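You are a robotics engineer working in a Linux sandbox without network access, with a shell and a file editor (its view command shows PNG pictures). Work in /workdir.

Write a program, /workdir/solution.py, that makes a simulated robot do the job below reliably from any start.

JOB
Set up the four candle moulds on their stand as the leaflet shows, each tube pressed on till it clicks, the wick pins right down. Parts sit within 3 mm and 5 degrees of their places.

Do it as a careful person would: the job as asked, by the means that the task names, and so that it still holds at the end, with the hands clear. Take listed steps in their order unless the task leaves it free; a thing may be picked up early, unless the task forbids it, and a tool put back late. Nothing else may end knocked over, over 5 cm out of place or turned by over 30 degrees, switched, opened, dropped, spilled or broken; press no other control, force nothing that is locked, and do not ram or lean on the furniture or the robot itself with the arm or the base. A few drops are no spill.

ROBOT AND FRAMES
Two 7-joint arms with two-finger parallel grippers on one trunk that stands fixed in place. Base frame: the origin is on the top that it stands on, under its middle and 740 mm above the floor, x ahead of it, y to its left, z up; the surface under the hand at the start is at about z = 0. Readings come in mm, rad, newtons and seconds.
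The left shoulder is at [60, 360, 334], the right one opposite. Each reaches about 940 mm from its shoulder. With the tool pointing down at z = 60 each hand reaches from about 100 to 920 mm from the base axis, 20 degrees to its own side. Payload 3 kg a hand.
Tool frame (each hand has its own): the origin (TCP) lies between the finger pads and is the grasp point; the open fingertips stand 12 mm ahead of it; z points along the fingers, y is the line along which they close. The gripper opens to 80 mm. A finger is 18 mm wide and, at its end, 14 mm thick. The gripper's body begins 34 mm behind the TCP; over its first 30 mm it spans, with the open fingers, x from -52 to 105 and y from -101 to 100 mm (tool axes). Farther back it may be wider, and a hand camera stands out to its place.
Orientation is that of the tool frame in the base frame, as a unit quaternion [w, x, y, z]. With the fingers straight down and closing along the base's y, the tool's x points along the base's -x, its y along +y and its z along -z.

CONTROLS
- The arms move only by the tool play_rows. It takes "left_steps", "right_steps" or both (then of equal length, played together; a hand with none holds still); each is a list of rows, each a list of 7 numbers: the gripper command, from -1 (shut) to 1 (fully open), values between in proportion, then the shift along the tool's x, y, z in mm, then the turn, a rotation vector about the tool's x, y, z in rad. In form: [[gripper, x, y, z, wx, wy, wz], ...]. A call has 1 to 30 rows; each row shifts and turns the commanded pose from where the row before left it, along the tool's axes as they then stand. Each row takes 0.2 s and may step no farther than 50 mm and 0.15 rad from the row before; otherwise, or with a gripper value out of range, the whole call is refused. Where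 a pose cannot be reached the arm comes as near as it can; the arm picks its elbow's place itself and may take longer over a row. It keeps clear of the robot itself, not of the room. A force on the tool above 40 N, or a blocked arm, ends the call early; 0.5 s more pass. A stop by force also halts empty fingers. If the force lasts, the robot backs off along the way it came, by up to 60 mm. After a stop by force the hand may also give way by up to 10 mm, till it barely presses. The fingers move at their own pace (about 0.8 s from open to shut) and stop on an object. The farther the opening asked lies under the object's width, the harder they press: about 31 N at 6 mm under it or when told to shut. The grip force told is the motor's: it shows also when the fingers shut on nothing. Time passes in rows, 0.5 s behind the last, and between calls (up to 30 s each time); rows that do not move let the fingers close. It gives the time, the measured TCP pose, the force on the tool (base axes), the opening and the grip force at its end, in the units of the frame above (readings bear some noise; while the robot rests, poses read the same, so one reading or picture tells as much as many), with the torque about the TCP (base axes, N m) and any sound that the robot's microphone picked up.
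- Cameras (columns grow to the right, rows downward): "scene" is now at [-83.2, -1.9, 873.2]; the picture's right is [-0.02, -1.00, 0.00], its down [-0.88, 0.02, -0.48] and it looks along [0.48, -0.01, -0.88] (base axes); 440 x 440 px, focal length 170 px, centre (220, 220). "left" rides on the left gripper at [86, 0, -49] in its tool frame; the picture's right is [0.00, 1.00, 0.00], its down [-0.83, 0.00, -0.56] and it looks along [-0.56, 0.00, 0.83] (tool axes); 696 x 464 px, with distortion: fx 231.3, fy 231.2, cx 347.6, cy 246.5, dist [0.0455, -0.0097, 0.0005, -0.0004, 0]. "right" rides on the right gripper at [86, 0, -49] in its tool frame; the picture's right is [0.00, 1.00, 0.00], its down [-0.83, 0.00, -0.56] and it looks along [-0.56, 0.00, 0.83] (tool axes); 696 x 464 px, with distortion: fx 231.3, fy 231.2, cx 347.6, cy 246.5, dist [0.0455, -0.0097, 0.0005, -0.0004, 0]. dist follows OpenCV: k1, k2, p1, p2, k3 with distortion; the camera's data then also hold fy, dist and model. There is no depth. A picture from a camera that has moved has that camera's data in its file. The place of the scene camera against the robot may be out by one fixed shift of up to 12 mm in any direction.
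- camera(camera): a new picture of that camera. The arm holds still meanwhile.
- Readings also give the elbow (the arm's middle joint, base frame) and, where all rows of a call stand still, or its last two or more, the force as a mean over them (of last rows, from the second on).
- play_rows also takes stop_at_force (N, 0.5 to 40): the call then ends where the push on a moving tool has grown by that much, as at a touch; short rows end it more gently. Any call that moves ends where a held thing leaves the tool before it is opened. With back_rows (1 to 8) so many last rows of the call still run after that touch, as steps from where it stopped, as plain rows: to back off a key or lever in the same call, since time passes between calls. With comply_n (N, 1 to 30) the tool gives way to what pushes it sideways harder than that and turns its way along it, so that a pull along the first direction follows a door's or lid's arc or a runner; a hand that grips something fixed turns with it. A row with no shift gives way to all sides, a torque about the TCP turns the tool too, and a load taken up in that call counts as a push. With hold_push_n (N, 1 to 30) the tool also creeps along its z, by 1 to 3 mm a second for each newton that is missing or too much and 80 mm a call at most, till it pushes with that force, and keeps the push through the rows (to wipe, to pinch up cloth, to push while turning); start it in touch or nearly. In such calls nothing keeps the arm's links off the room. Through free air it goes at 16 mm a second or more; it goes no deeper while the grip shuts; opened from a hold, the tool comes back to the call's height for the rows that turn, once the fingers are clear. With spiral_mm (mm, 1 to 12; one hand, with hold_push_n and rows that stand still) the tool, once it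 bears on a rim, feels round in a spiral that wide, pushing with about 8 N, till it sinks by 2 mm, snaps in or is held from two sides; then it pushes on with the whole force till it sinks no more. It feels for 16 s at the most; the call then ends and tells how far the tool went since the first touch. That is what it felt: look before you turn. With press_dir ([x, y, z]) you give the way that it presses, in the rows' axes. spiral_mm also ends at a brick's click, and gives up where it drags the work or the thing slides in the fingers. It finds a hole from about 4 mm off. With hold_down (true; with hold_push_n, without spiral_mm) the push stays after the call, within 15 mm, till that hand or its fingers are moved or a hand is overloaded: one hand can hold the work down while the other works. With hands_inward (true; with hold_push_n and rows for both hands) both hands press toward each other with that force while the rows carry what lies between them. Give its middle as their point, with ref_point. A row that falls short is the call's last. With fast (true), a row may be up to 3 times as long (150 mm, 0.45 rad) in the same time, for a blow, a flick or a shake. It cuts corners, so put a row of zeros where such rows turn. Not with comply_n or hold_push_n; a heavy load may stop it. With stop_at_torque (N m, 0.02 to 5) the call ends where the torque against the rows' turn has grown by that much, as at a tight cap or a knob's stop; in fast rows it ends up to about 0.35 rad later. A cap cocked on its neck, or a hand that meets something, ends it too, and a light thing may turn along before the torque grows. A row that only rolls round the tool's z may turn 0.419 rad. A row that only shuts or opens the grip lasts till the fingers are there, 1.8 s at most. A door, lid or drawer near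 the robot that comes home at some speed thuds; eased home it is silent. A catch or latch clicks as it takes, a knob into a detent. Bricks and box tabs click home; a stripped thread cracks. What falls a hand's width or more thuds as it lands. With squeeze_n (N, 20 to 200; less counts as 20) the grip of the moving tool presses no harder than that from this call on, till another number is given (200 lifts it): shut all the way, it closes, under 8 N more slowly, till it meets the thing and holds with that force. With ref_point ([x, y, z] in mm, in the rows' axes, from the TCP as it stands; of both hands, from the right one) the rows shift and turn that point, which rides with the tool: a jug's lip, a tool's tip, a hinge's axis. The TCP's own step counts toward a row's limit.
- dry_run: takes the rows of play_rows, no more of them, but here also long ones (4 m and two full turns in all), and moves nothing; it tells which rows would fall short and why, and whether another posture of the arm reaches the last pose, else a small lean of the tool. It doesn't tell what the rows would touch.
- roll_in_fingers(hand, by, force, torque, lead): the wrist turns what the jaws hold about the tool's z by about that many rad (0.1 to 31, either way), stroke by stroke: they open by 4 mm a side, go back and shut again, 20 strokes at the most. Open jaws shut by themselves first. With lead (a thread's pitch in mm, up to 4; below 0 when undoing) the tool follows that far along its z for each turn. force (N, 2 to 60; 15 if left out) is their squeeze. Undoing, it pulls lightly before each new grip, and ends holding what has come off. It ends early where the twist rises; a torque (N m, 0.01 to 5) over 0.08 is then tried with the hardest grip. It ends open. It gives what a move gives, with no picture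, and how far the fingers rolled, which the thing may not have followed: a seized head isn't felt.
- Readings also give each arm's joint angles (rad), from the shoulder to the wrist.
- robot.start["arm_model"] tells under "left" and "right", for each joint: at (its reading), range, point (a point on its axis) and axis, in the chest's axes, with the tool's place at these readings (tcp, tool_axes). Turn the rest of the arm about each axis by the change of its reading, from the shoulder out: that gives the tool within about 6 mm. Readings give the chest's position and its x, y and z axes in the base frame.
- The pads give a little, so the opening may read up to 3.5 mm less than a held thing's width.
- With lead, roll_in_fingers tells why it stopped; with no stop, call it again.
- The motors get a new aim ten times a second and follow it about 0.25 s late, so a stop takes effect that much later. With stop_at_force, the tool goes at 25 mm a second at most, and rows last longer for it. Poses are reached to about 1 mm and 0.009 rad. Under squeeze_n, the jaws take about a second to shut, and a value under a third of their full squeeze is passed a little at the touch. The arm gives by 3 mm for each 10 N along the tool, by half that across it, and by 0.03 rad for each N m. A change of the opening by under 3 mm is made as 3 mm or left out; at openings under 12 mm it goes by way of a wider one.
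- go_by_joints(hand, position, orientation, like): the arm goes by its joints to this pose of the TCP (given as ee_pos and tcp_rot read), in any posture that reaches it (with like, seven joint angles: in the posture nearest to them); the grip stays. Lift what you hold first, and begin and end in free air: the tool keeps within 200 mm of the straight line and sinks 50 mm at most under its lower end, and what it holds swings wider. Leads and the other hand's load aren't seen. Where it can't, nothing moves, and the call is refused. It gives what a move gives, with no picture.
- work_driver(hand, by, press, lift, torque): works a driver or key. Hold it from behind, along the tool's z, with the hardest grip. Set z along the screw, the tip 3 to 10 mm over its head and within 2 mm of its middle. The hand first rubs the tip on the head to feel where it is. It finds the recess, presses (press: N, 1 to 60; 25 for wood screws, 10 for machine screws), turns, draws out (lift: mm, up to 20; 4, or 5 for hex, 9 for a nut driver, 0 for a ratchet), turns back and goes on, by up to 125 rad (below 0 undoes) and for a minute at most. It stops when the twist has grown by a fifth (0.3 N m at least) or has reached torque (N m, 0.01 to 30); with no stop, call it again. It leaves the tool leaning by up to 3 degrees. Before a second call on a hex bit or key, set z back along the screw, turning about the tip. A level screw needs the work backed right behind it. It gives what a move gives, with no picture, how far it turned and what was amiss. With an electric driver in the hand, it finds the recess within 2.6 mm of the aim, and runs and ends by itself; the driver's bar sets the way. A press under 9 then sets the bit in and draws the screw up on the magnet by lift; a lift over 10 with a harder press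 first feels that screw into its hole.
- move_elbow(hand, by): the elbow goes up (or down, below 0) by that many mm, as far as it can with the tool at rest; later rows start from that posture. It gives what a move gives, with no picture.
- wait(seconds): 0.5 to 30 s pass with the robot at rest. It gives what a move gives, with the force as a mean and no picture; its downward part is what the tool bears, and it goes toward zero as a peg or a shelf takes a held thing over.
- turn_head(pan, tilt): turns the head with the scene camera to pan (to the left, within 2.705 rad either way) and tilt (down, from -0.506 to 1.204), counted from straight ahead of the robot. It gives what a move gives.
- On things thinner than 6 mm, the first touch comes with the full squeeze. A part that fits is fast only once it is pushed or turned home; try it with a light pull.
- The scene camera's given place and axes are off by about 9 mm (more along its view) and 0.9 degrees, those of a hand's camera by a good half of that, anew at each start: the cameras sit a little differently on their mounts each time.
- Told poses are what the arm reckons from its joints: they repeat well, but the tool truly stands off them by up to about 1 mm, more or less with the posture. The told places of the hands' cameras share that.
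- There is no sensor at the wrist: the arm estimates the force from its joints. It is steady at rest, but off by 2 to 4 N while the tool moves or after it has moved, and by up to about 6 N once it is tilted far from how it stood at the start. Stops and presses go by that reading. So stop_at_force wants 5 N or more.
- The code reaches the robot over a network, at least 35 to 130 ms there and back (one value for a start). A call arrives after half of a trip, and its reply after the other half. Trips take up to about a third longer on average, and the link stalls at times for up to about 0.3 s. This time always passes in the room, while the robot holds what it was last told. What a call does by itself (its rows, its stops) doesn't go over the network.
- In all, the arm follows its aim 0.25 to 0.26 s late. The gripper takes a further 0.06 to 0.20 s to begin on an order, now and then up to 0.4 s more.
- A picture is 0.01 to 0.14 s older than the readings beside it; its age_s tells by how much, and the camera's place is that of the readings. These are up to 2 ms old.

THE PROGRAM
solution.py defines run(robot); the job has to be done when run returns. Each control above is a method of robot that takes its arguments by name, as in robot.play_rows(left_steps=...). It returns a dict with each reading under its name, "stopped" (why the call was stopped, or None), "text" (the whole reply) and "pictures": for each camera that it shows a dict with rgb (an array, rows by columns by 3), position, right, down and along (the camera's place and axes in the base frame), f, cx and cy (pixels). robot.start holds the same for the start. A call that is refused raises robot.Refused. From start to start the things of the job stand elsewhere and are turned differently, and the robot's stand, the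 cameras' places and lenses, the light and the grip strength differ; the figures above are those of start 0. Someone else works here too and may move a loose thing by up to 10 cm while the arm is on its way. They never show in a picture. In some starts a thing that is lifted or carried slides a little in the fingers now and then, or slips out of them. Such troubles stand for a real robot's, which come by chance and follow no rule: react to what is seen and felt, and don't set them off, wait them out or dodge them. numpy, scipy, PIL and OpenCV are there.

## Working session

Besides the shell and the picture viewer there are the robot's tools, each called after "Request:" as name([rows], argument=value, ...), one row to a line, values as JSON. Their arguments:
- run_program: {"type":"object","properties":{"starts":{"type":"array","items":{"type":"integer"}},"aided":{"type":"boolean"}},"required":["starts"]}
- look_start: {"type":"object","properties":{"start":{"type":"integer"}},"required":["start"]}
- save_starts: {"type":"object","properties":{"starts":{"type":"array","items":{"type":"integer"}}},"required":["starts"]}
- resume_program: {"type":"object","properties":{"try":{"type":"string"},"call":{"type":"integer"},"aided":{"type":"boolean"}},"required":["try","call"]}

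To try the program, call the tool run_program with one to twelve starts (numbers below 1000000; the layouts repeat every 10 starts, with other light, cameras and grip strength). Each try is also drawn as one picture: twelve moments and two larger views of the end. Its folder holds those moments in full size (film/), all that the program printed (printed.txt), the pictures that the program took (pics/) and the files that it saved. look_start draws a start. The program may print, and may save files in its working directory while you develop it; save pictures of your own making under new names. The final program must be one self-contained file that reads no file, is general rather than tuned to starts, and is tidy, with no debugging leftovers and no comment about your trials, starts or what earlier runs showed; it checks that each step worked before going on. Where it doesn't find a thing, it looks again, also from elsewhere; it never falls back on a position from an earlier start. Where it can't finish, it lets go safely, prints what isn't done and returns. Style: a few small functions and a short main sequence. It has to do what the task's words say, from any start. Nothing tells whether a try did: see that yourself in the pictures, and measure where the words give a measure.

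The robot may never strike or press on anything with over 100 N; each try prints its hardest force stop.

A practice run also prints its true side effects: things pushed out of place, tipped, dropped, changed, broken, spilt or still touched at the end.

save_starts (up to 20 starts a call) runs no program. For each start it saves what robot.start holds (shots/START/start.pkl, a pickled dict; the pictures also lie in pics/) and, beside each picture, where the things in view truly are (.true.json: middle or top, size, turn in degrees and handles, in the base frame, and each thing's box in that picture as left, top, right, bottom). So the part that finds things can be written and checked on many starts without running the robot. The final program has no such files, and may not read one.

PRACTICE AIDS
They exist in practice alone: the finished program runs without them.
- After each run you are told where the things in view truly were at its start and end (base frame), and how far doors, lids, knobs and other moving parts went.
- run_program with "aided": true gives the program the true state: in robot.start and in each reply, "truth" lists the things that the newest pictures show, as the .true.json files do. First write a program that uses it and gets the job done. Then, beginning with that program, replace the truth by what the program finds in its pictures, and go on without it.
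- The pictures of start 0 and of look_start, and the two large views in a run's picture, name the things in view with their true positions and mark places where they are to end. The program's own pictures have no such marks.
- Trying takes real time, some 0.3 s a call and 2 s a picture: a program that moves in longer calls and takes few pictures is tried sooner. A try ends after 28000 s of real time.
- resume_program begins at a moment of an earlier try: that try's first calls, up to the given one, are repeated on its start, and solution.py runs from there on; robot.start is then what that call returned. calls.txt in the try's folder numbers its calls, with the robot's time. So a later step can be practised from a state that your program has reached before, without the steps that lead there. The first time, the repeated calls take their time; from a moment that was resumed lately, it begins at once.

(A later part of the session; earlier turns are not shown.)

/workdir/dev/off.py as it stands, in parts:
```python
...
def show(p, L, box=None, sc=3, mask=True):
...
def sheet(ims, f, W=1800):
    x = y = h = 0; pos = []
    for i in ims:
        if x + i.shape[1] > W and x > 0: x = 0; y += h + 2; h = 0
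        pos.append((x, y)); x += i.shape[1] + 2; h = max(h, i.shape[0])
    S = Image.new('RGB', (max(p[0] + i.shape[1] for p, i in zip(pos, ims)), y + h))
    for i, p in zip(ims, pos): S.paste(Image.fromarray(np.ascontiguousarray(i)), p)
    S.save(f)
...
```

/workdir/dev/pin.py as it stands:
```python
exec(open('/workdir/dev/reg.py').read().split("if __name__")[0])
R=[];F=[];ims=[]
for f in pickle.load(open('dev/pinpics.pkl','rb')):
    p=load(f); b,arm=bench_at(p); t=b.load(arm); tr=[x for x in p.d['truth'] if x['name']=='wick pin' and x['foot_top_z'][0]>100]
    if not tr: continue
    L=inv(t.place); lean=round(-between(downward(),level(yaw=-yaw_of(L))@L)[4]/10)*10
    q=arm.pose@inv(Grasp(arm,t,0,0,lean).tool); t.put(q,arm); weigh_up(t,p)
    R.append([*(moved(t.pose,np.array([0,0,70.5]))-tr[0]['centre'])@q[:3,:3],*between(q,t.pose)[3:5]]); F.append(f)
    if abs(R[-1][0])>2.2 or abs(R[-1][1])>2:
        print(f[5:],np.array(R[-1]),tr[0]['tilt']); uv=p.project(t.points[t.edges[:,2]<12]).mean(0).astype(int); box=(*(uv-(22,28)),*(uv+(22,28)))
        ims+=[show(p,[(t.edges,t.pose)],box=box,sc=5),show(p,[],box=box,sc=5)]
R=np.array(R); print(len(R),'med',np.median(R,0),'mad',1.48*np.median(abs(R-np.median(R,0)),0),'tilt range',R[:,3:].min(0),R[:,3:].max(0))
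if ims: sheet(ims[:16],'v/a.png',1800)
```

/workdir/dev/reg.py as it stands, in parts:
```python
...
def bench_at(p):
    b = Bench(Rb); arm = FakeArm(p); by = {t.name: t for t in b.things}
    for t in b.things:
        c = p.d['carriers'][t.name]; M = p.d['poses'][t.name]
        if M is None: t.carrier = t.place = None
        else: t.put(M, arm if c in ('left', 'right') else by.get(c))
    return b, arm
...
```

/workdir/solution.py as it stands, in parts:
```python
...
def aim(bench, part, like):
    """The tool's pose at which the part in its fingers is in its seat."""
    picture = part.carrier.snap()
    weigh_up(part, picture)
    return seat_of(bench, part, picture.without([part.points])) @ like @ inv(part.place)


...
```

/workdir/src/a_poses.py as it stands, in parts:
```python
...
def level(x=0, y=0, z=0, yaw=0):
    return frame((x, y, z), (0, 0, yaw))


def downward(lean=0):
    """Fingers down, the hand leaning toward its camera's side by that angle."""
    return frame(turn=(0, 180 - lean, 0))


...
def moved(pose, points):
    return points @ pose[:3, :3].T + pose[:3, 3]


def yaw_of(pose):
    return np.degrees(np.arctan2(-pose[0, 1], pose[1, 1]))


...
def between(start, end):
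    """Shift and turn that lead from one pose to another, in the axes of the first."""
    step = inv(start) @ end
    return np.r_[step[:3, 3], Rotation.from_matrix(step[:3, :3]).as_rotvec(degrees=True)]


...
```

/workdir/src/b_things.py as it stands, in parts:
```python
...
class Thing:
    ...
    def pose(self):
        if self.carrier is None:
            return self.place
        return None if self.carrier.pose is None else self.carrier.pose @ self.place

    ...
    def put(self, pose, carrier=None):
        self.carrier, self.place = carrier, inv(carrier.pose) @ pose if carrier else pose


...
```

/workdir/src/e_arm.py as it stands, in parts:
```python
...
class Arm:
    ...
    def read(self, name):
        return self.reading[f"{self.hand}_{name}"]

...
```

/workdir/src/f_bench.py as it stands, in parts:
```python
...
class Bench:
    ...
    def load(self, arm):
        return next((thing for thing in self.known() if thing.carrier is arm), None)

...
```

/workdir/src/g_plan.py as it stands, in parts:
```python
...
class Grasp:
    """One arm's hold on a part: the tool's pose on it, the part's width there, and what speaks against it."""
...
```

```bash
cd /workdir; cat src/g_plan.py src/h_moves.py src/z_main.py
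```

```text
# ---------------------------------------------------------------- choosing a grasp

PLAY = 14            # how much wider than a part the fingers open
LEANS = (-45, -30, -20, -10, 0, 10, 20, 30, 45)
# A grasp with the part's poses at its start and its end, and whether that end is only a stop on the way.
Way = namedtuple("Way", "cost grasp start goal aside")


class Grasp:
    """One arm's hold on a part: the tool's pose on it, the part's width there, and what speaks against it."""

    def __init__(self, arm, part, yaw=0, shift=0, lean=0):
        tip = moved(downward(lean), fingers(0)[0])[:, 2].min()
        self.arm, self.part, self.yaw, self.lean = arm, part, yaw, lean
        self.key = arm, part, yaw, shift, lean
        self.tool = level(shift, 0, TIPS[part.kind] - tip, yaw) @ downward(lean)
        points = moved(inv(level(shift, yaw=yaw)), part.edges[:, :3])
        self.width = np.ptp(points[abs(points[:, 0]) < 30, 1])
        self.cost = 0.3 * abs(lean) + 0.0025 * shift ** 2 + min(abs(yaw), 20)

    def postures(self, pose, solids):
        """The best few of the part's like poses in which the hand has room: cost, wrist roll and pose."""
        found = []
        for like in (pose @ level(yaw=turn) for turn in range(0, 360, self.part.turn)):
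            tool = like @ self.tool
            ease = min(self.arm.ease(at_height(tool, z)) for z in (tool[2, 3], 125, 300))
            if ease > 0:
                bulk = self.arm.bulk(tool)
                room = min(clearance(bulk, np.vstack([solids, solids_at(self.part, like)])), bulk[:, 2].min())
                gap = clearance(moved(tool, np.vstack(fingers(self.width + PLAY))), solids)
                if room > 4 and gap > 2:
                    found.append((120 / room + 50 / gap + 200 / (ease + 10), self.arm.polar(tool)[3], like))
        return sorted(found, key=lambda posture: posture[0])[:4]


def grasps(arms, part, rough=False):
    """Rough grasps, askew on the part, will do to lay it aside."""
    askew = {60: (-15, 15), 90: (-15, 15), 180: (-15, 15, 90)}.get(part.turn, ())
    yaws = (0, *askew) if rough and part.kind != "bar" else (0,)
    shifts = {"bar": range(-160, 161, 20), "shaft": (-40, -55, -70)}.get(part.kind, (0,))
    return [Grasp(arm, part, *numbers) for arm in arms for numbers in itertools.product(yaws, shifts, LEANS)]


def holds(candidates, pose, solids):
    return {grasp: postures for grasp in candidates if (postures := grasp.postures(pose, solids))}


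def ways(takes, goal, solids, aside=False):
    """The ways from some holds to a goal in one grasp, the best first."""
    found = [Way(grasp.cost + take + give + 0.02 * abs(new_roll - roll), grasp, start, end, aside)
             for grasp, gives in holds(takes, goal, solids).items()
             for (take, roll, start), (give, new_roll, end) in itertools.product(takes[grasp], gives)]
    return sorted(found, key=lambda way: way.cost)


def detours(bench, part, takes, solids, later):
    """Ways from some holds to free spots on the table, from which the part can go to its seat later."""
    finals = holds(grasps(bench.arms, part), bench.stand.pose @ part.seat, later)
    spots = [level(x, y, 0, yaw) for x in range(120, 540, 40) for y in range(-440, 441, 40)
             for yaw in range(0, part.turn, 45)]
    found = []
    for spot in sorted(spots, key=lambda spot: length(spot[:2, 3] - part.pose[:2, 3])):
        if takes and len(found) < 30 and beside(moved(spot, part.edges[:, :3]), solids).min() > 20:
            onward = ways(finals, spot, later)
            if onward:
                found += [way._replace(cost=way.cost + onward[0].cost) for way in ways(takes, spot, solids, True)[:2]]
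    return found


def look_height(part):
    return 200 + TIPS[part.kind] / 2


def first_possible(bench, candidates, margin):
    """The best way whose path is clear and, by some margin, within its arm's reach."""
    tried = Counter()
    for way in sorted(candidates, key=lambda way: way.cost + 15 * bench.failures[way.grasp.key]):
        arm, part, tool = way.grasp.arm, way.grasp.part, way.grasp.tool
        tried[way.grasp, way.start.tobytes()] += 1
        if tried[way.grasp, way.start.tobytes()] > 2 or len(tried) > 40:
            continue
        bench.park(bench.other(arm))
        take, give = way.start @ tool, way.goal @ tool
        path = [*bench.route(arm, arm.pose, take, look_height(part), bounds=MAST_AND_WALLS), take,
                *bench.route(arm, take, give, give[2, 3] + DEPTHS[part.kind] + 20, part, inv(tool), MAST_AND_WALLS),
                give]
        if max(pose[2, 3] for pose in path) < 450 and all(arm.reaches(path, margin, side) for side in (-1, 1)):
            return way
    return None


def plan(bench, part, coming=(), held=None):
    """A way to a part's seat, or aside if that is hard, given that some parts are to be set before it."""
    solids = np.vstack([bench.solids(but=part), MAST_AND_WALLS, ARM_BASES])
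    later = np.vstack([solids, *(solids_at(other, bench.stand.pose @ other.seat) for other in coming)])
    in_hand = held and {held: [(0, 0, part.pose)]}
    direct = ways(in_hand or holds(grasps(bench.arms, part), part.pose, later), bench.stand.pose @ part.seat, later)
    way = first_possible(bench, [way for way in direct if way.cost < 50], 8)
    if not way and part.kind != "pin":
        takes = in_hand or holds(grasps(bench.arms, part, rough=True), part.pose, solids)
        direct += detours(bench, part, takes, solids, later)
    return way or first_possible(bench, direct, 8) or first_possible(bench, direct, 0)


def plan_pick_up(bench, fallen):
    """A way on which one hand takes a fallen part up to its place of rest."""
    solids = np.vstack([bench.solids(but=fallen), MAST_AND_WALLS, ARM_BASES])
    steep = [grasp for grasp in grasps(bench.arms, fallen, rough=True) if grasp.yaw < 90 and -30 <= grasp.lean <= 20]
    return first_possible(bench, [Way(grasp.cost + cost, grasp, start, grasp.arm.rest @ inv(grasp.tool), True)
                                  for grasp, postures in holds(steep, fallen.pose, solids).items()
                                  for cost, _, start in postures], 0)


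# ---------------------------------------------------------------- handling

HOVER = 40           # the height over a grasp from which the hand takes its last look
TOUCH, FIRM = 8, 34  # N


def locate(bench, thing, picture):
    """Takes a close look at a thing on the table, and follows what else has moved."""
    if thing not in bench.follow([picture]):
        if thing is not bench.block:
            thing.put(None)
        raise NotDone(f"the {thing.name} was not seen")
    thing.put(match(thing, thing.pose, [picture])[1])


def locate_stand(bench, picture):
    """Takes a close look at the stand, past the parts on it."""
    stand = bench.stand
    picture = picture.without(part.points[part.edges[:, 2] < 30] for part in bench.parts if part.carrier is stand)
    pose, agreement = fit(stand.edges, flat(stand.pose), [picture], (2, 2, 1, 0.15, 0.15, 1), (5, 3, 2))
    if agreement < SURE:
        raise NotDone("the stand was not seen")
    stand.put(pose)


def shut(grasp):
    arm, part = grasp.arm, grasp.part
    if not 0.7 * grasp.width - 2 < arm.grip(0) < grasp.width + 4:
        raise NotDone(f"the {part.name} was not gripped")
    part.put(arm.pose @ inv(grasp.tool), arm)


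def take(bench, way):
    """Picks a part up, unless things have moved since the way was planned; tells whether it did."""
    arm, part, tool = way.grasp.arm, way.grasp.part, way.grasp.tool
    planned, like = bench.solids(), inv(part.pose) @ way.start
    arm.grip(way.grasp.width + PLAY)
    bench.travel(arm, way.start @ tool, least=look_height(part))
    for _ in range(2):
        if part.carrier is not bench.stand:
            locate(bench, part.carrier or part, arm.snap())
        if length((bench.solids() - planned)[:, :2]).max() > 6:
            return False
        arm.go(raised(part.pose @ like @ tool, HOVER))
    part.place = part.place @ like
    part.source = copy.copy(part)
    part.put(None)
    arm.go(part.source.pose @ tool, stop_at_force=10)
    shut(way.grasp)
    arm.go(raised(arm.pose, 45 if part.kind == "pin" else 20), step=10)
    return True


def hand_over(bench, first):
    """Passes a fallen part, which has turned straight in the first grasp, to the other hand; gives that one's grasp."""
    giver, taker, fallen = first.arm, bench.other(first.arm), first.part
    second = Grasp(taker, fallen.part, fallen.cross)
    roll = 0 if fallen.kind == "shaft" else -fallen.cross / 2
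    meeting = level(440, 0, 430, -90 * taker.side) @ downward(90) @ level(yaw=roll)
    offer = meeting @ inv(fallen.lie @ second.tool) @ level(yaw=-first.yaw) @ first.tool
    bench.park(giver)
    giver.sweep(offer)
    taker.grip(second.width + PLAY)
    taker.sweep(meeting @ level(z=-HOVER))
    taker.go(meeting, stop_at_force=10)
    shut(second)
    fallen.put(None)
    giver.grip(first.width + PLAY)
    giver.go(offer @ level(z=-HOVER))
    bench.park(giver)
    bench.park(taker)
    return second


def weigh_up(part, picture):
    """Sees how a part sits in the fingers, which centre it but let it slide and tip."""
    tool, poses = inv(part.place), [raised(part.pose, slide) for slide in (0, -4, -8, 4)]
    if part.kind == "pin":
        tip, rest = part.edges[part.edges[:, 2] == 0], part.edges[part.edges[:, 2] > 0]
        pose, _ = best(fit(rest, pose, [picture], (3, 1, 3, 1, 0, 0), (5, 3, 2), pivot=tool) for pose in poses)
        pose, _ = fit(tip, pose, [picture], (0, 0, 0, 0, 10, 0), (14, 5, 2), pivot=tool)
    else:
        pose, _ = best(refine(part, pose, [picture], (2, 0, 1, 0.5, 2, 1.5), 12, pivot=tool) for pose in poses)
    part.put(pose, part.carrier)


def seat_of(bench, part, picture):
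    """The part's seat as a close picture shows it; a pin's is found by the holes of the bar."""
    if part.kind == "pin":
        picture = picture.without(pin.points[pin.edges[:, 2] > 120] for pin in bench.pins if pin.carrier is bench.stand)
        bar, _ = fit(bench.bar.edges, flat(bench.bar.pose, SEATS["bar"]), [picture], (1, 2, 0, 0, 0, 0.5), (4, 3, 2))
        seat = bar @ inv(bench.bar.seat) @ part.seat
    else:
        locate_stand(bench, picture)
        seat = bench.stand.pose @ part.seat
    return flat(seat, seat[2, 3])


def aim(bench, part, like):
    """The tool's pose at which the part in its fingers is in its seat."""
    picture = part.carrier.snap()
    weigh_up(part, picture)
    return seat_of(bench, part, picture.without([part.points])) @ like @ inv(part.place)


def lower(arm, goal):
    """Goes down till it touches; tells how far above the goal that is."""
    arm.move(raised(goal, -7), step=5, stop_at_force=TOUCH)
    return arm.pose[2, 3] - goal[2, 3]


def feel(arm):
    """Feels round for the opening, pushing lightly downward."""
    arm.stay(hold_push_n=TOUCH, spiral_mm=4, press_dir=(-arm.pose[2, :3]).tolist())


def press(arm):
    """Presses down harder and harder till it clicks; tells whether it did."""
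    for _ in range(16):
        if arm.clicked or arm.read("force")[2] > FIRM:
            break
        arm.play(arm.rows([arm.pose, raised(arm.pose, -1.5)]))
    arm.play(arm.rows([arm.pose, raised(arm.pose, 0.3 * max(arm.read("force")[2] - 3, 0))]))
    return arm.clicked


def insert(bench, way):
    """Carries the part in hand to the stand and lets it down into its seat; a pin may slide the last of the way."""
    arm, part = way.grasp.arm, way.grasp.part
    depth, like = DEPTHS[part.kind], inv(bench.stand.pose @ part.seat) @ way.goal
    nearly, goal = 18 if part.kind == "pin" else min(depth - 2, 6), way.goal @ inv(part.place)
    # A bar would hide the stand, and a pin's tip shows best against the plain wood between two holes.
    aside = {"bar": (0, 90, 0), "pin": (-36 * np.sign(part.seat[0, 3]), 0, 0)}.get(part.kind, (0, 0, 0))
    lookout = level(*bench.stand.pose[:3, :3] @ aside)
    bench.travel(arm, lookout @ goal, least=goal[2, 3] + depth + 22)
    for _ in range(4):
        goal = aim(bench, part, like)
        arm.go(lookout @ raised(goal, depth + 12))
        goal = aim(bench, part, like)
        arm.go(raised(goal, depth + 12))
        arm.clicked = False
        if lower(arm, goal) > nearly and part.kind != "pin":
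            feel(arm)
            lower(arm, at_height(arm.pose, goal[2, 3]))
        if arm.pose[2, 3] - goal[2, 3] < nearly and (part.kind != "tube" or press(arm)):
            return
        arm.go(at_height(arm.pose, goal[2, 3] + depth + 22), step=20)
        arm.go(lookout @ arm.pose)
    raise NotDone(f"the {part.name} did not go in")


def set_down(bench, part, pose):
    """Lowers the part in hand to a pose on the table or, feeling its way from higher up, in a hole."""
    arm = part.carrier
    bench.travel(arm, pose @ inv(part.place), least=TIPS[part.kind] + 60)
    weigh_up(part, arm.snap())
    goal = pose @ inv(part.place)
    arm.go(raised(goal, 15) if pose[2, 3] < 1 else at_height(goal, arm.pose[2, 3]))
    if lower(arm, goal) > 6:
        raise NotDone(f"the {part.name} could not be set down")


def release(grasp, pose, carrier=None):
    """Opens the fingers, which leaves the part at that pose, and goes up."""
    grasp.arm.grip(grasp.width + PLAY)
    grasp.part.put(pose, carrier)
    grasp.arm.go(raised(grasp.arm.pose, HOVER + 10))


def seated(bench, part, picture):
    """Whether a part shows in its seat; if it is stuck higher up, that is noted as its pose."""
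    seat = seat_of(bench, part, picture)
    edges = part.edges[part.edges[:, 2] > (120 if part.kind == "pin" else 5)]
    slack = (0.5, 0.5, 3, 0, 0, 0) if part.kind == "pin" else (1, 1, 3, 1, 1, 2)
    for height in 0, 5, 10, 15:
        pose, agreement = fit(edges, raised(seat, height), [picture], slack, (6, 3, 2))
        if agreement > SURE:
            if length(moved(pose, edges[:, :3]) - moved(seat, edges[:, :3])).max() < 4:
                return True
            part.put(flat(pose, pose[2, 3]), bench.stand)
            return False
    part.put(None)
    raise NotDone(f"the {part.name} does not show in its seat")


def deliver(bench, way):
    """Takes the part in hand to the end of its way and leaves it there."""
    part = way.grasp.part
    if way.aside:
        set_down(bench, part, way.goal)
        release(way.grasp, flat(part.pose))
    else:
        insert(bench, way)
        release(way.grasp, bench.stand.pose @ part.seat, bench.stand)
        part.done = part.kind == "tube" or seated(bench, part, way.grasp.arm.snap())


def let_go(bench, arm):
    """Puts what a hand still holds back where it was, or else down where it is, then opens and lifts the hand."""
    part = bench.load(arm)
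    try:
        if part and arm.holding():
            set_down(bench, part, part.source.pose)
    except NotDone:
        if arm.holding():
            lower(arm, raised(arm.pose, -part.points[:, 2].min()))
    if part:
        part.put(None)
    arm.grip(arm.read("width") + PLAY)
    arm.move(at_height(arm.pose, max(arm.pose[2, 3], 320)))


# ---------------------------------------------------------------- the job

def choose(bench, parts, coming):
    """A way for the first of the parts that has one."""
    for part in parts:
        way = plan(bench, part, coming) if part.pose is not None else plan_pick_up(bench, part.fallen)
        if way:
            return way
    raise NotDone(f"there is no way to move the {parts[0].name}")


def carry_out(bench, way):
    if take(bench, way):
        if isinstance(way.grasp.part, Fallen):
            grasp = hand_over(bench, way.grasp)
            way = plan(bench, grasp.part, held=grasp)
            if not way:
                raise NotDone(f"there is no way on for the {grasp.part.name}")
        deliver(bench, way)


def work(bench, parts, coming=()):
    """Moves the parts to their seats, in any order; if others are coming first, only out of their way."""
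    for _ in range(3 * len(parts) + 3):
        left = [part for part in parts if not part.done]
        if not left:
            return
        for arm in bench.arms:
            bench.straighten(arm)
        way = choose(bench, left, coming)
        if coming and not way.aside:
            return
        try:
            carry_out(bench, way)
        except NotDone:
            bench.failures[way.grasp.key] += 1
            raise
    raise NotDone(f"the {left[0].name} does not get to its seat")


def withdraw(bench):
    for arm in bench.arms:
        let_go(bench, arm)
    for arm in bench.arms:
        bench.park(arm)


def set_up(bench):
    withdraw(bench)
    bench.survey()
    work(bench, bench.feet)
    work(bench, [bench.bar], coming=bench.tubes)
    work(bench, bench.tubes)
    work(bench, [bench.bar])
    work(bench, bench.pins)


def run(robot):
    bench = Bench(robot)
    for _ in range(6):
        try:
            set_up(bench)
            break
        except (NotDone, robot.Refused) as trouble:
            print(f"Trouble: {trouble}.")
    with suppress(NotDone, robot.Refused):
        withdraw(bench)
    left = [part.name for part in bench.parts if not part.done]
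    print(f"Not set up: {', '.join(left)}." if left else "All four moulds are set up.")
```

```bash
cd /workdir; cat dev/trace.py dev/off.py dev/reg.py dev/sum.py dev/drop.py
```

```text
# ---- development tracer
import re, pickle, sys, functools, traceback, time
np.set_printoptions(precision=1, suppress=True, linewidth=200)
LOG = open('log.txt', 'w'); T = dict(t=0, depth=0, n=0, truth=None, calls=0, bench=None)
def log(*a): print(f"{T['t']:6.1f} #{T['calls']:<4d}" + ' ' * T['depth'], *a, file=LOG, flush=True)
def brief(x):
    if isinstance(x, Thing): return x.name
    if isinstance(x, Arm): return x.hand
    if isinstance(x, Grasp): return f'{x.arm.hand} {x.key[2:]}'
    if isinstance(x, Way):
        G = x.grasp; g = between(downward(), level(yaw=-yaw_of(G.tool)) @ G.tool)
        return f'<{G.part.name} {G.arm.hand} cost {x.cost:.0f} lean {-g[4]:.0f} shift {G.tool[0,3]:.0f} askew {yaw_of(G.tool):.0f} {brief(x.start @ G.tool)} -> {brief(x.goal @ G.tool)}{" ASIDE" * x.aside}>'
    if isinstance(x, np.ndarray) and x.shape == (4, 4): return f'{x[:3, 3]}@{yaw_of(x):.1f}'
    if isinstance(x, (float, np.floating)): return f'{x:.2f}'
    if isinstance(x, (tuple, list)): return '(' + ', '.join(brief(v) for v in x[:6]) + ')'
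    if isinstance(x, (Bench, Picture)): return ''
    return str(x)[:60]
def traced(f, args=True, skip=False):
    @functools.wraps(f)
    def g(*a, **k):
        if not skip: log(f.__name__, *(map(brief, a) if args else ()))
        T['depth'] += 1
        try: r = f(*a, **k)
        except Exception as e:
            T['depth'] -= 1
            if not getattr(e, 'told', 0): log('RAISED in', f.__name__, repr(e)); e.told = 1
            raise
        T['depth'] -= 1
        if r is not None: log(f.__name__, *(map(brief, a) if skip and args else ()), '=>', brief(r))
        return r
    return g
ELB = open('elbow.txt', 'w')
class Spy:
    def __init__(self, robot): self.robot, self.start, self.Refused = robot, robot.start, robot.Refused
    def __getattr__(self, name):
        def call(*a, **k):
            r = getattr(self.robot, name)(*a, **k); T['calls'] += 1; T['t'] = r.get('time_s', T['t'])
            if 'left the tool' in str(r.get('stopped')): log('LOSS', round(T['t'] - T.get('gt', 0), 1), 's after grip at', T.get('gp'), 'truth', [(t['name'], t['centre'], t['tilt']) for t in r.get('truth') or [] if t['tilt'] > 3])
            if name == 'camera': T['shot'] = r['pictures'][k['camera']]; T['truth'] = r.get('truth')
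            if 'left_elbow' in r:
                h = k.get('hand') or ('left' if 'left_steps' in k else 'right'); T['ey'] = max(T.get('ey', 0), r['left_elbow'][1], -r['right_elbow'][1])
                print(T['calls'], name, h, r[h + '_ee_pos'], r[h + '_elbow'], r[h + '_joint angles'], file=ELB, flush=True)
            odd = [l for l in r['text'].split('\n') if l and not l.startswith(('left', 'right', 'chest', 'head', 'time', 'stops so'))]
            if name == 'dry_run':
                if 'fall short' in r['text']: T.setdefault('dry', []).append(r['text'][0] + re.search(r'row (\d+)', r['text'])[1] + ('O' if 'other arm' in r['text'] else 'B' if "s body" in r['text'] else 'R'))
            elif name != 'camera' and (odd or T.get('loud')):
                h = 'left' if 'left_steps' in k else 'right'
                log('~', r[h + '_ee_pos'], r[h + '_force'], r[h + '_width'], *[o.split('(the readings')[0].split('; the commanded')[0].replace('the force on the tool changed by as much as was asked', 'touch') for o in odd])
            return r
        return call
_snap = Arm.snap
def snap(self):
    p = _snap(self); d = dict(T['shot']); b = T['bench']
    d.update(truth=T['truth'], cam=self.hand, tool=self.pose, width=self.read('width'), mount=self.mount, poses={t.name: t.pose for t in b.things + b.known()}, carriers={t.name: brief(t.carrier) for t in b.things + b.known()})
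    tag = sys._getframe(1).f_code.co_name; pickle.dump(d, open(f"p{T['n']:03d}_{self.hand}_{tag}.pkl", 'wb')); T['n'] += 1
    return p
Arm.snap = snap
FITS = open('fits.pkl', 'wb')
def spy_fit(f0):
    def g(x, pose, pictures, *a, **k):
        r = f0(x, pose, pictures, *a, **k); f = sys._getframe(1); who = f.f_code.co_name
        if who not in ('match', 'register', 'calibrate', '<genexpr>', 'refine', 'weigh_up') or (who == 'match' and sys._getframe(2).f_code.co_name == 'locate'):
            th = x if isinstance(x, Thing) else (T['bench'].bar if who == 'seat_of' else None) or f.f_locals.get('stand') or f.f_locals.get('thing') or f.f_locals.get('part'); name = th.name.replace('stand', 'candle mould stand') if th else ''
            tr = [(t['centre'], t['yaw'], t['tilt'], t['foot_top_z'][0]) for t in T['truth'] or [] if t['name'] == name or (name.endswith('pin') and t['name'] == 'wick pin' and length(np.array(t['centre'][:2]) - r[0][:2, 3]) < 15)]
            log(f"fit{T['n'] - 1}", who, th and th.name, between(pose, r[0]), f'agree {r[1]:.2f}', brief(r[0]), *tr)
            pickle.dump((T['n'] - 1, name, getattr(x, 'edges', x), r[0]), FITS); FITS.flush()
        return r
    return g
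fit, refine = spy_fit(fit), spy_fit(refine)
_weigh = weigh_up
def weigh_up(part, picture):
    q = part.pose; _weigh(part, picture); r = part.pose
    tr = [(t['centre'][:2], t['foot_top_z'][0], t['yaw'], t['tilt']) for t in T['truth'] or [] if t['name'] == part.name or (part.kind == 'pin' and t['name'] == 'wick pin' and length(np.array(t['centre'][:2]) - r[:2, 3]) < 20)]
    log(f"fit{T['n'] - 1} weigh", between(q, r), brief(r), *tr); pickle.dump((T['n'] - 1, part.name, part.edges, r), FITS); FITS.flush()
_go = Arm.go
def go(self, goal, **k):
    try: _go(self, goal, **k)
    except NotDone: log('GO FAILED', self.hand, brief(goal), between(goal, self.pose), self.read('joint angles'), self.read('force'), [l for l in self.reading['text'].split('\n') if 'reach' in l]); raise
    if sys._getframe(1).f_code.co_name == 'settle': T.setdefault('miss', []).append(between(goal, self.pose))
Arm.go = go
_init = Bench.__init__
def init(self, robot):
    _init(self, robot); T['bench'] = self
    st = globals().get('STATE')
    if st is None: return
    by = {t.name: t for t in self.things}; T['calls'] = globals().get('CALL', st['calls'])
    for k, (place, c) in st['things'].items(): by[k].place, by[k].carrier = None if place is None else np.array(place), by.get(c); by[k].done = c == 'stand'
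    for a, (m, o) in zip(self.arms, st['arms']): a.mount, a.opening = np.array(m), o
    for k, v in globals().get('FALLEN', {}).items(): by[k].fallen.put(np.array(v)); by[k].source = copy.copy(by[k].fallen)
    for k in globals().get('LOST', ()): by[k].source = copy.copy(by[k]); by[k].put(None); globals().pop('STATE', None)
Bench.__init__ = init
_put = Thing.put
def put(self, pose, carrier=None):
    who = sys._getframe(1).f_code.co_name
    if who == 'follow': log('MOVED', self.name, brief(self.pose), '->', brief(pose), f"{sys._getframe(1).f_locals['better']:.2f}")
    if who == 'find': log('FOUND', self.name, brief(pose), brief(carrier), [(f'{s:.2f}', l.name[:5], brief(c)) for s, _, c, l in sys._getframe(1).f_locals['found']])
    _put(self, pose, carrier)
Thing.put = put
_press = press
def press(*a):
    T['loud'] = 0
    try: return _press(*a)
    finally: T['loud'] = 0
for name in ('carry_out', 'withdraw', 'hand_over', 'deliver'): globals()[name] = traced(globals()[name])
for name in ('lower', 'seated', 'press'): globals()[name] = traced(globals()[name], False, True)
_grip = Arm.grip
def grip(self, o):
    w = _grip(self, o)
    if o == 0: T['gt'], T['gp'] = T['t'], self.read('ee_pos')
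    return w
Arm.grip = grip
Arm.untwist = traced(Arm.untwist)
Arm.grip = traced(Arm.grip, skip=True)
Bench.survey = traced(Bench.survey)
_carry = carry_out
def carry_out(bench, way):
    if any(p.done and p.name == globals().get('STOP') for p in bench.parts): raise SystemExit
    if T.get('dry'): log('DRY', len(T['dry']), dict(Counter(T.pop('dry'))))
    open(f"fallen_{T['calls']}.py", 'w').write('FALLEN = ' + repr({t.name: t.fallen.pose.tolist() for t in bench.parts if t.fallen and t.fallen.pose is not None}) + '\n') if any(isinstance(t, Fallen) for t in bench.known()) else 0
    st = dict(things={t.name: (None if t.place is None else t.place.tolist(), getattr(t.carrier, 'name', None)) for t in bench.things}, arms=[(a.mount.tolist(), a.opening) for a in bench.arms], calls=T['calls'])
    open(f"state_{T['calls']}.py", 'w').write('STATE = ' + repr(st) + '\n')
    return _carry(bench, way)
_survey, _withdraw = Bench.survey, withdraw
def survey(self):
    if globals().pop('STATE', None) is None: _survey(self)
Bench.survey = survey
def withdraw(bench):
    if 'STATE' not in globals(): _withdraw(bench)
_run = run
def run(robot):
    try: _run(Spy(robot))
    except SystemExit: pass
    except Exception: log(traceback.format_exc()); print(traceback.format_exc()[-600:])
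    log('END', time.process_time(), 'elbow y', T.get('ey'))
import glob, pickle, time, sys
from PIL import Image
import os
exec(''.join(open(f).read() for f in sorted(glob.glob('/workdir/src/*.py'))))
np.set_printoptions(precision=2, suppress=True, linewidth=170)
def load(f, mount=None):
    d = pickle.load(open(f, 'rb'))
    p = Picture(d, d.get('mount', np.eye(4)) if mount is None else mount); p.d = d; p.name = f.split('/')[-1]
    return p.without(moved(d['tool'], c) for c in fingers(d['width']))
def truth_of(pics):
    out = {}
    for p in pics:
        for t in p.d['truth'] or []: out[t['name'].replace('candle mould ', '')] = t
    return out
def terr(pose, t, sym=180):
    return np.r_[pose[:2, 3] - t['centre'][:2], (yaw_of(pose) - t['yaw'] + sym / 2) % sym - sym / 2]
def show(p, L, box=None, sc=3, mask=True):
    im = (cv2.cvtColor(p.lab, cv2.COLOR_Lab2RGB) * 255).clip(0, 255).astype(np.uint8)
    if mask: im[p.clear == 0] //= 2
    uv = np.concatenate([p.project(moved(M, E[p.facing(E, M), :3])) for E, M in L] + [np.zeros((0, 2))])
    if box is None:
        ok = uv[(uv > 0).all(1) & (uv < (696, 464)).all(1)]
        if not len(ok): ok = np.array([[340, 230.]])
        lo = np.clip(ok.min(0) - 14, 0, [680, 450]).astype(int); hi = np.clip(ok.max(0) + 14, lo + 10, [696, 464]).astype(int); box = (*lo, *hi)
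    im = cv2.resize(im[box[1]:box[3], box[0]:box[2]], None, fx=sc, fy=sc, interpolation=cv2.INTER_CUBIC)
    for u in uv:
        q = (u - box[:2] + .5) * sc - .5
        if abs(q).max() < 1e4: cv2.circle(im, (int(round(q[0])), int(round(q[1]))), 1 if sc > 1.5 else 0, (0, 255, 255), -1)
    return im[::-1, ::-1]
def sheet(ims, f, W=1800):
    x = y = h = 0; pos = []
    for i in ims:
        if x + i.shape[1] > W and x > 0: x = 0; y += h + 2; h = 0
        pos.append((x, y)); x += i.shape[1] + 2; h = max(h, i.shape[0])
    S = Image.new('RGB', (max(p[0] + i.shape[1] for p, i in zip(pos, ims)), y + h))
    for i, p in zip(ims, pos): S.paste(Image.fromarray(np.ascontiguousarray(i)), p)
    S.save(f)
STARTS = (0, 1, 2, 3, 4, 5, 6, 7, 8, 9, 11, 16)
# reg.py glob... : re-runs the close fits on saved pictures
exec(open('/workdir/dev/off.py').read())
from collections import defaultdict
class Rb: start = {}
class FakeArm:
    def __init__(s, p): s.p = p; s.pose = p.d['tool']
    def snap(s): return s.p
def bench_at(p):
    b = Bench(Rb); arm = FakeArm(p); by = {t.name: t for t in b.things}
    for t in b.things:
        c = p.d['carriers'][t.name]; M = p.d['poses'][t.name]
        if M is None: t.carrier = t.place = None
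        else: t.put(M, arm if c in ('left', 'right') else by.get(c))
    return b, arm
def true_of(p, t, pose):
    c = [x for x in p.d['truth'] or [] if x['name'].replace('candle mould ', '') == t.name or (t.kind == 'pin' and x['name'] == 'wick pin')]
    if c:
        x = min(c, key=lambda x: length(np.array([*x['centre'][:2], x['foot_top_z'][0]]) - pose[:3, 3])); return np.array([*x['centre'][:2], x['foot_top_z'][0]])
if __name__ == '__main__':
  S = defaultdict(list)
  for f in sorted(sum((glob.glob(f'runs/{g}/p*.pkl') for g in sys.argv[1:]), [])):
    tag = f.split('_')[-1][:-4]
    if tag not in ('take', 'aim'): continue
    p = load(f); b, arm = bench_at(p); n = f.split('/')[1] + ':' + p.name[1:4]
    if tag == 'take':
        t = min((t for t in b.things if t.pose is not None and not t.carrier and t.kind not in ('stand', 'leaflet')), key=lambda t: beside(arm.pose[None, :2, 3], solids_at(t, t.pose)).min())
        sc, q = match(t, t.pose, [p]); tr = true_of(p, t, q)
        if tr is not None: S[t.kind, 'high' if arm.pose[2, 3] > 195 else 'low'].append((length(q[:2, 3] - tr[:2]), sc, n))
    else:
        t = b.load(arm)
        try: g = aim(b, t, np.eye(4))
        except NotDone: print(n, 'no stand'); continue
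        seat = (g @ t.place)[:3, 3]; tr = true_of(p, t, t.pose); ts = true_of(p, b.stand, b.stand.pose)
        if tr is None or ts is None: continue
        tseat = ts + b.stand.pose[:3, :3] @ t.seat[:3, 3]; e = (t.pose[:3, 3] - seat) - (tr - tseat)
        S['aim ' + t.kind, 'high' if tr[2] - tseat[2] > DEPTHS[t.kind] + 16 else 'low'].append((length(e[:2]), e[2], n))
  for k, v in sorted(S.items()):
    a = np.array([x[:2] for x in v]); print(k, len(v), f'err med {np.median(a[:,0]):.1f} max {a[:,0].max():.1f} {max(v)[2]} | 2nd min {a[:,1].min():.2f} {min(v, key=lambda x: x[1])[2]} med {np.median(a[:,1]):.2f} max {a[:,1].max():.2f} {max(v, key=lambda x: x[1])[2] if "aim" in k[0] else ""}')
import glob, re, sys, pickle, numpy as np
for d in sorted(sum((glob.glob(f'/workdir/runs/{g}') for g in sys.argv[1:]), [])):
    L = open(d + '/log.txt').read().split('\n'); cur = ''; ev = []
    for l in L:
        m = re.search(r'carry_out +<(\w\w\w)\S* (?:mould.s )?(\w)\w+ (\w).*?( ASIDE)?>$', l)
        if m: cur = m[1] + m[2]; ev.append(' ' + cur + m[3].upper() + ('>' if m[4] else ''))
        elif 'since the first touch' in l: ev.append('@')
        elif 'seated => False' in l: ev.append('!S')
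        elif 'press => False' in l: ev.append('!P')
        elif 'untwist' in l: ev.append('U')
        elif '~' in l and 'left the tool' in l: ev.append('SLIP')
        elif 'MOVED' in l: ev.append('m')
        elif 'RAISED' in l: ev.append('#')
        elif (m := re.search(r'lower => (\d\d+)', l)) and 'p' == cur[-1]: ev.append('!' + m[1])
    ag = [float(m[1]) for l in L if (m := re.search(r'(?:locate_stand|seated|match|seat_of) .*agree (\S+)', l))]
    last = {}; pins = {}
    for f in sorted(glob.glob(d + '/p*.pkl')):
        p = pickle.load(open(f, 'rb'))
        for t in p['truth'] or []:
            if t['name'] == 'wick pin':
                for k in [k for k in pins if np.hypot(k[0] - t['centre'][0], k[1] - t['centre'][1]) < 20]: del pins[k]
                pins[tuple(t['centre'][:2])] = t['foot_top_z'][0]
            else: last[t['name']] = t
    msg = ''
    if last:
        s = last['candle mould stand']; c = complex(*s['centre'][:2]); r = np.exp(1j * np.radians(s['yaw'])); worst = 0
        for sh, x in (('round', -108), ('square', -36), ('hexagonal', 36), ('oval', 108)):
            for k, z in (('foot', 11), ('tube', 27)):
                t = last[f'{sh} {k}']; worst = max(worst, abs(complex(*t['centre'][:2]) - c - r * x))
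                if t['foot_top_z'][0] != z or t['tilt'] > 1: msg += f" {sh} {k} z{t['foot_top_z'][0]} t{t['tilt']}"
            zs = [z for k, z in pins.items() if abs(complex(*k) - c - r * x) < 4]
            if zs != [13]: msg += f' {sh} pin {zs}'
        if last['wick bar']['foot_top_z'][0] != 122: msg += ' bar'
        msg = f'worst {worst:.1f}' + msg
    e = L[-2].split()
    print(d.split('/')[-1][4:], ''.join(ev), '|', f'minag {min(ag, default=0):.2f}', msg, 'cpu', e[3][:4] if len(e) > 3 else e, 'elb', e[-1])

_take = take
def take(bench, way):
    if not _take(bench, way): return False
    arm, part = way.grasp.arm, way.grasp.part
    if DROPS.get(part.name):
        up, dx, dy, *tilt = DROPS[part.name].pop(0); log('DROP', part.name, up, dx, dy, tilt)
        arm.go(raised(arm.pose, up))
        arm.play(arm.rows([level(dx * t, dy * t) @ arm.pose @ frame(turn=(0, sum(tilt) * t, 0)) for t in np.linspace(0, 1, 13)]))
        arm.grip(80); arm.robot.wait(seconds=3); arm.snap(); arm.grip(0)
        log('TRUTH', [(t['name'], t['centre'], t['yaw'], t['tilt']) for t in T['truth'] or [] if t['tilt'] > 3 or t['name'] == part.name])
        raise NotDone('test drop')
    return True
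```

```bash
cd /workdir; sed -i 's/box=(\*(uv-(22,28)),\*(uv+(22,28)))/bx=(*(uv-(22,28)),*(uv+(22,28)))/; s/box=box/box=bx/g' dev/pin.py; time python dev/pin.py
```

```text
020_start107/p079_left_aim.pkl [-10.12   0.21  -0.75  -0.13   4.36] 2
020_start107/p080_left_aim.pkl [-5.38 -0.23 -0.5   0.11  0.72] 0
174 med [ 0.01  0.01 -0.   -0.03 -0.35] mad [0.62 0.49 0.53 0.25 0.4 ] tilt range [-0.59 -3.5 ] [0.69 4.36]
real	0m32.751s
user	0m32.537s
sys	0m1.560s
```

View /workdir/v/a.png

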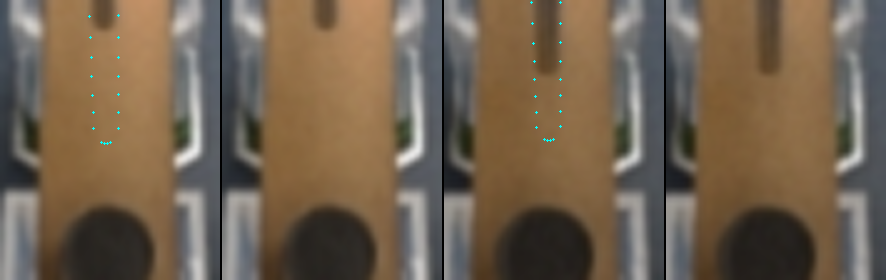

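```bash
cd /workdir; cat > /tmp/p.py <<'E'
exec(open('/workdir/dev/reg.py').read().split("if __name__")[0])
ims=[]
for f in sorted(glob.glob('runs/020_start107/p07[6-9]*aim.pkl')+glob.glob('runs/020_start107/p08[0-2]*aim.pkl')):
    p=load(f); b,arm=bench_at(p); t=b.load(arm); tr=[x for x in p.d['truth'] if x['name']=='wick pin' and x['foot_top_z'][0]>100]
    if t.kind!='pin': continue
    L=inv(t.place); lean=round(-between(downward(),level(yaw=-yaw_of(L))@L)[4]/10)*10
    q=arm.pose@inv(Grasp(arm,t,0,0,lean).tool); print(f,lean,'tool',between(downward(lean),level(yaw=-yaw_of(arm.pose))@arm.pose)[3:],q[:3,3],tr[0]['centre'],tr[0]['foot_top_z'],tr[0]['tilt'], (np.array(tr[0]['centre'])-moved(q,np.array([0,0,70.5])))@q[:3,:3])
    t.put(q,arm); ims.append(show(p,[(t.edges,t.pose)],sc=2))
sheet(ims,'v/a.png',1800)
E
python /tmp/p.py; grep -n "fit07[6-9]\|fit08[0-3]" runs/020_start107/log.txt | cut -c1-200
```

```text
runs/020_start107/p076_left_aim.pkl 0 tool [0.21 1.45 0.  ] [330.93  25.62 150.35] [331.0, 24.0, 221.0] [151.0, 292.0] 1 [-0.18 -0.08  0.17]
runs/020_start107/p077_left_aim.pkl 0 tool [0.06 1.78 0.  ] [331.05  28.09 160.17] [331.0, 24.0, 231.0] [160.0, 302.0] 2 [1.88 0.16 0.43]
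runs/020_start107/p078_left_aim.pkl 0 tool [0.36 3.31 0.01] [330.    28.81 149.83] [330.0, 23.0, 220.0] [150.0, 291.0] 1 [ 1.74 -0.03 -0.11]
runs/020_start107/p079_left_aim.pkl 0 tool [-0.14  3.33 -0.  ] [331.44  29.47 161.73] [330.0, 22.0, 233.0] [162.0, 303.0] 2 [ 3.4  -0.79  1.09]
runs/020_start107/p080_left_aim.pkl 0 tool [-0.08  4.62 -0.  ] [330.38  33.68 149.25] [330.0, 25.0, 220.0] [149.0, 290.0] 0 [2.95 0.34 0.72]
```

```bash
cd /workdir; grep -n "fit7[3-9]\|fit8[0-3]\|lower" runs/020_start107/log.txt | tail -32 | cut -c1-220
```

```text
200: 544.6 #436   fit73 weigh [ 1.8  0.  -2.1  0.1 -0.7 -0. ] [328.6  19.9 156.3]@-93.9 ([329.0, 23.0], 158.0, -94.0, 1)
201: 544.6 #436   fit73 seat_of wick bar [ 0.3  1.5  0.   0.   0.  -0.2] agree 0.54 [331.5  21.3 122. ]@-94.0 ([331.0, 21.0, 129.0], -94.0, 2, 121.0)
202: 545.9 #438   fit74 weigh [ 0.2  0.1 -0.6  0.1 -0.1 -0. ] [332.3  21.7 147. ]@-93.9 ([332.0, 24.0], 150.0, -94.0, 0)
203: 545.9 #438   fit74 seat_of wick bar [-0.3  1.5  0.   0.   0.  -0.2] agree 0.53 [331.5  21.8 122. ]@-94.0 ([331.0, 21.0, 129.0], -94.0, 2, 121.0)
205: 553.4 #440   lower => 6.74
206: 557.0 #443   fit75 weigh [ 2.2 -0.4  1.3 -0.1 -0.9  0. ] [330.8  18.  158.8]@-93.9 ([331.0, 21.0], 161.0, -93.0, 1)
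207: 557.0 #443   fit75 seat_of wick bar [-0.2  0.9  0.   0.   0.  -0.2] agree 0.55 [330.9  21.8 122. ]@-94.0 ([331.0, 21.0, 129.0], -94.0, 1, 122.0)
208: 558.1 #445   fit76 weigh [ 0.1 -0.  -1.2 -0.  -0.1  0. ] [330.3  21.3 147.7]@-93.9 ([331.0, 24.0], 151.0, -93.0, 1)
209: 558.1 #445   fit76 seat_of wick bar [-0.2  0.6  0.   0.   0.  -0.2] agree 0.55 [330.6  21.9 122. ]@-94.0 ([331.0, 21.0, 129.0], -94.0, 1, 122.0)
211: 565.3 #447   lower => 11.28
212: 568.1 #450   fit77 weigh [ 4.1  0.2  1.4 -0.1 -1.7  0. ] [330.3  19.7 158.8]@-94.1 ([331.0, 24.0], 160.0, -91.0, 2)
213: 568.1 #450   fit77 seat_of wick bar [ 0.1  0.5  0.   0.   0.  -0.2] agree 0.56 [330.5  21.6 122. ]@-94.0 ([330.0, 21.0, 129.0], -94.0, 2, 121.0)
214: 569.3 #452   fit78 weigh [ 0.2  0.  -1.3  0.  -0.  -0. ] [329.3  20.2 147. ]@-94.1 ([330.0, 23.0], 150.0, -91.0, 1)
215: 569.3 #452   fit78 seat_of wick bar [ 0.1  0.3  0.   0.   0.  -0.2] agree 0.52 [330.3  21.6 122. ]@-94.0 ([330.0, 21.0, 129.0], -94.0, 2, 121.0)
217: 576.7 #454   lower => 8.26
218: 579.5 #457   fit79 weigh [ 2.2 -0.4  1.  -0.1 -1.   0. ] [330.2  18.7 159.9]@-93.6 ([330.0, 22.0], 162.0, -87.0, 2)
219: 579.5 #457   fit79 seat_of wick bar [-0.4  0.1  0.   0.   0.  -0.2] agree 0.57 [330.1  22.  122. ]@-94.0 ([330.0, 21.0, 129.0], -94.0, 2, 121.0)
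220: 580.7 #459   fit80 weigh [ 0.5  0.8 -0.9  0.2 -0.2 -0. ] [329.9  22.4 146.3]@-94.1 ([330.0, 25.0], 149.0, -87.0, 0)
221: 580.7 #459   fit80 seat_of wick bar [-0.4  0.7  0.   0.   0.  -0.2] agree 0.54 [330.8  22.  122. ]@-94.0 ([330.0, 21.0, 129.0], -94.0, 2, 121.0)
223: 588.1 #461   lower => 7.47
224: 596.4 #468   fit81 weigh [ 0.1 -0.5  1.2 -0.1 -0.1  0. ] [452.1 278.1 152.7]@-91.2 ([452.0, 279.0], 154.0, -78.0, 1)
226: 601.1 #470   lower => -1.85
243: 708.4 #555   lower => 117.70
249: 714.3 #562   lower => 114.91
255: 720.3 #569   lower => 116.40
261: 726.2 #576   lower => 115.59
264: 736.4 #585   lower => 42.11
285: 850.4 #679   lower => 121.21
291: 856.2 #686   lower => 119.65
297: 862.2 #693   lower => 117.32
303: 868.2 #700   lower => 117.69
306: 878.4 #709   lower => 47.26
```

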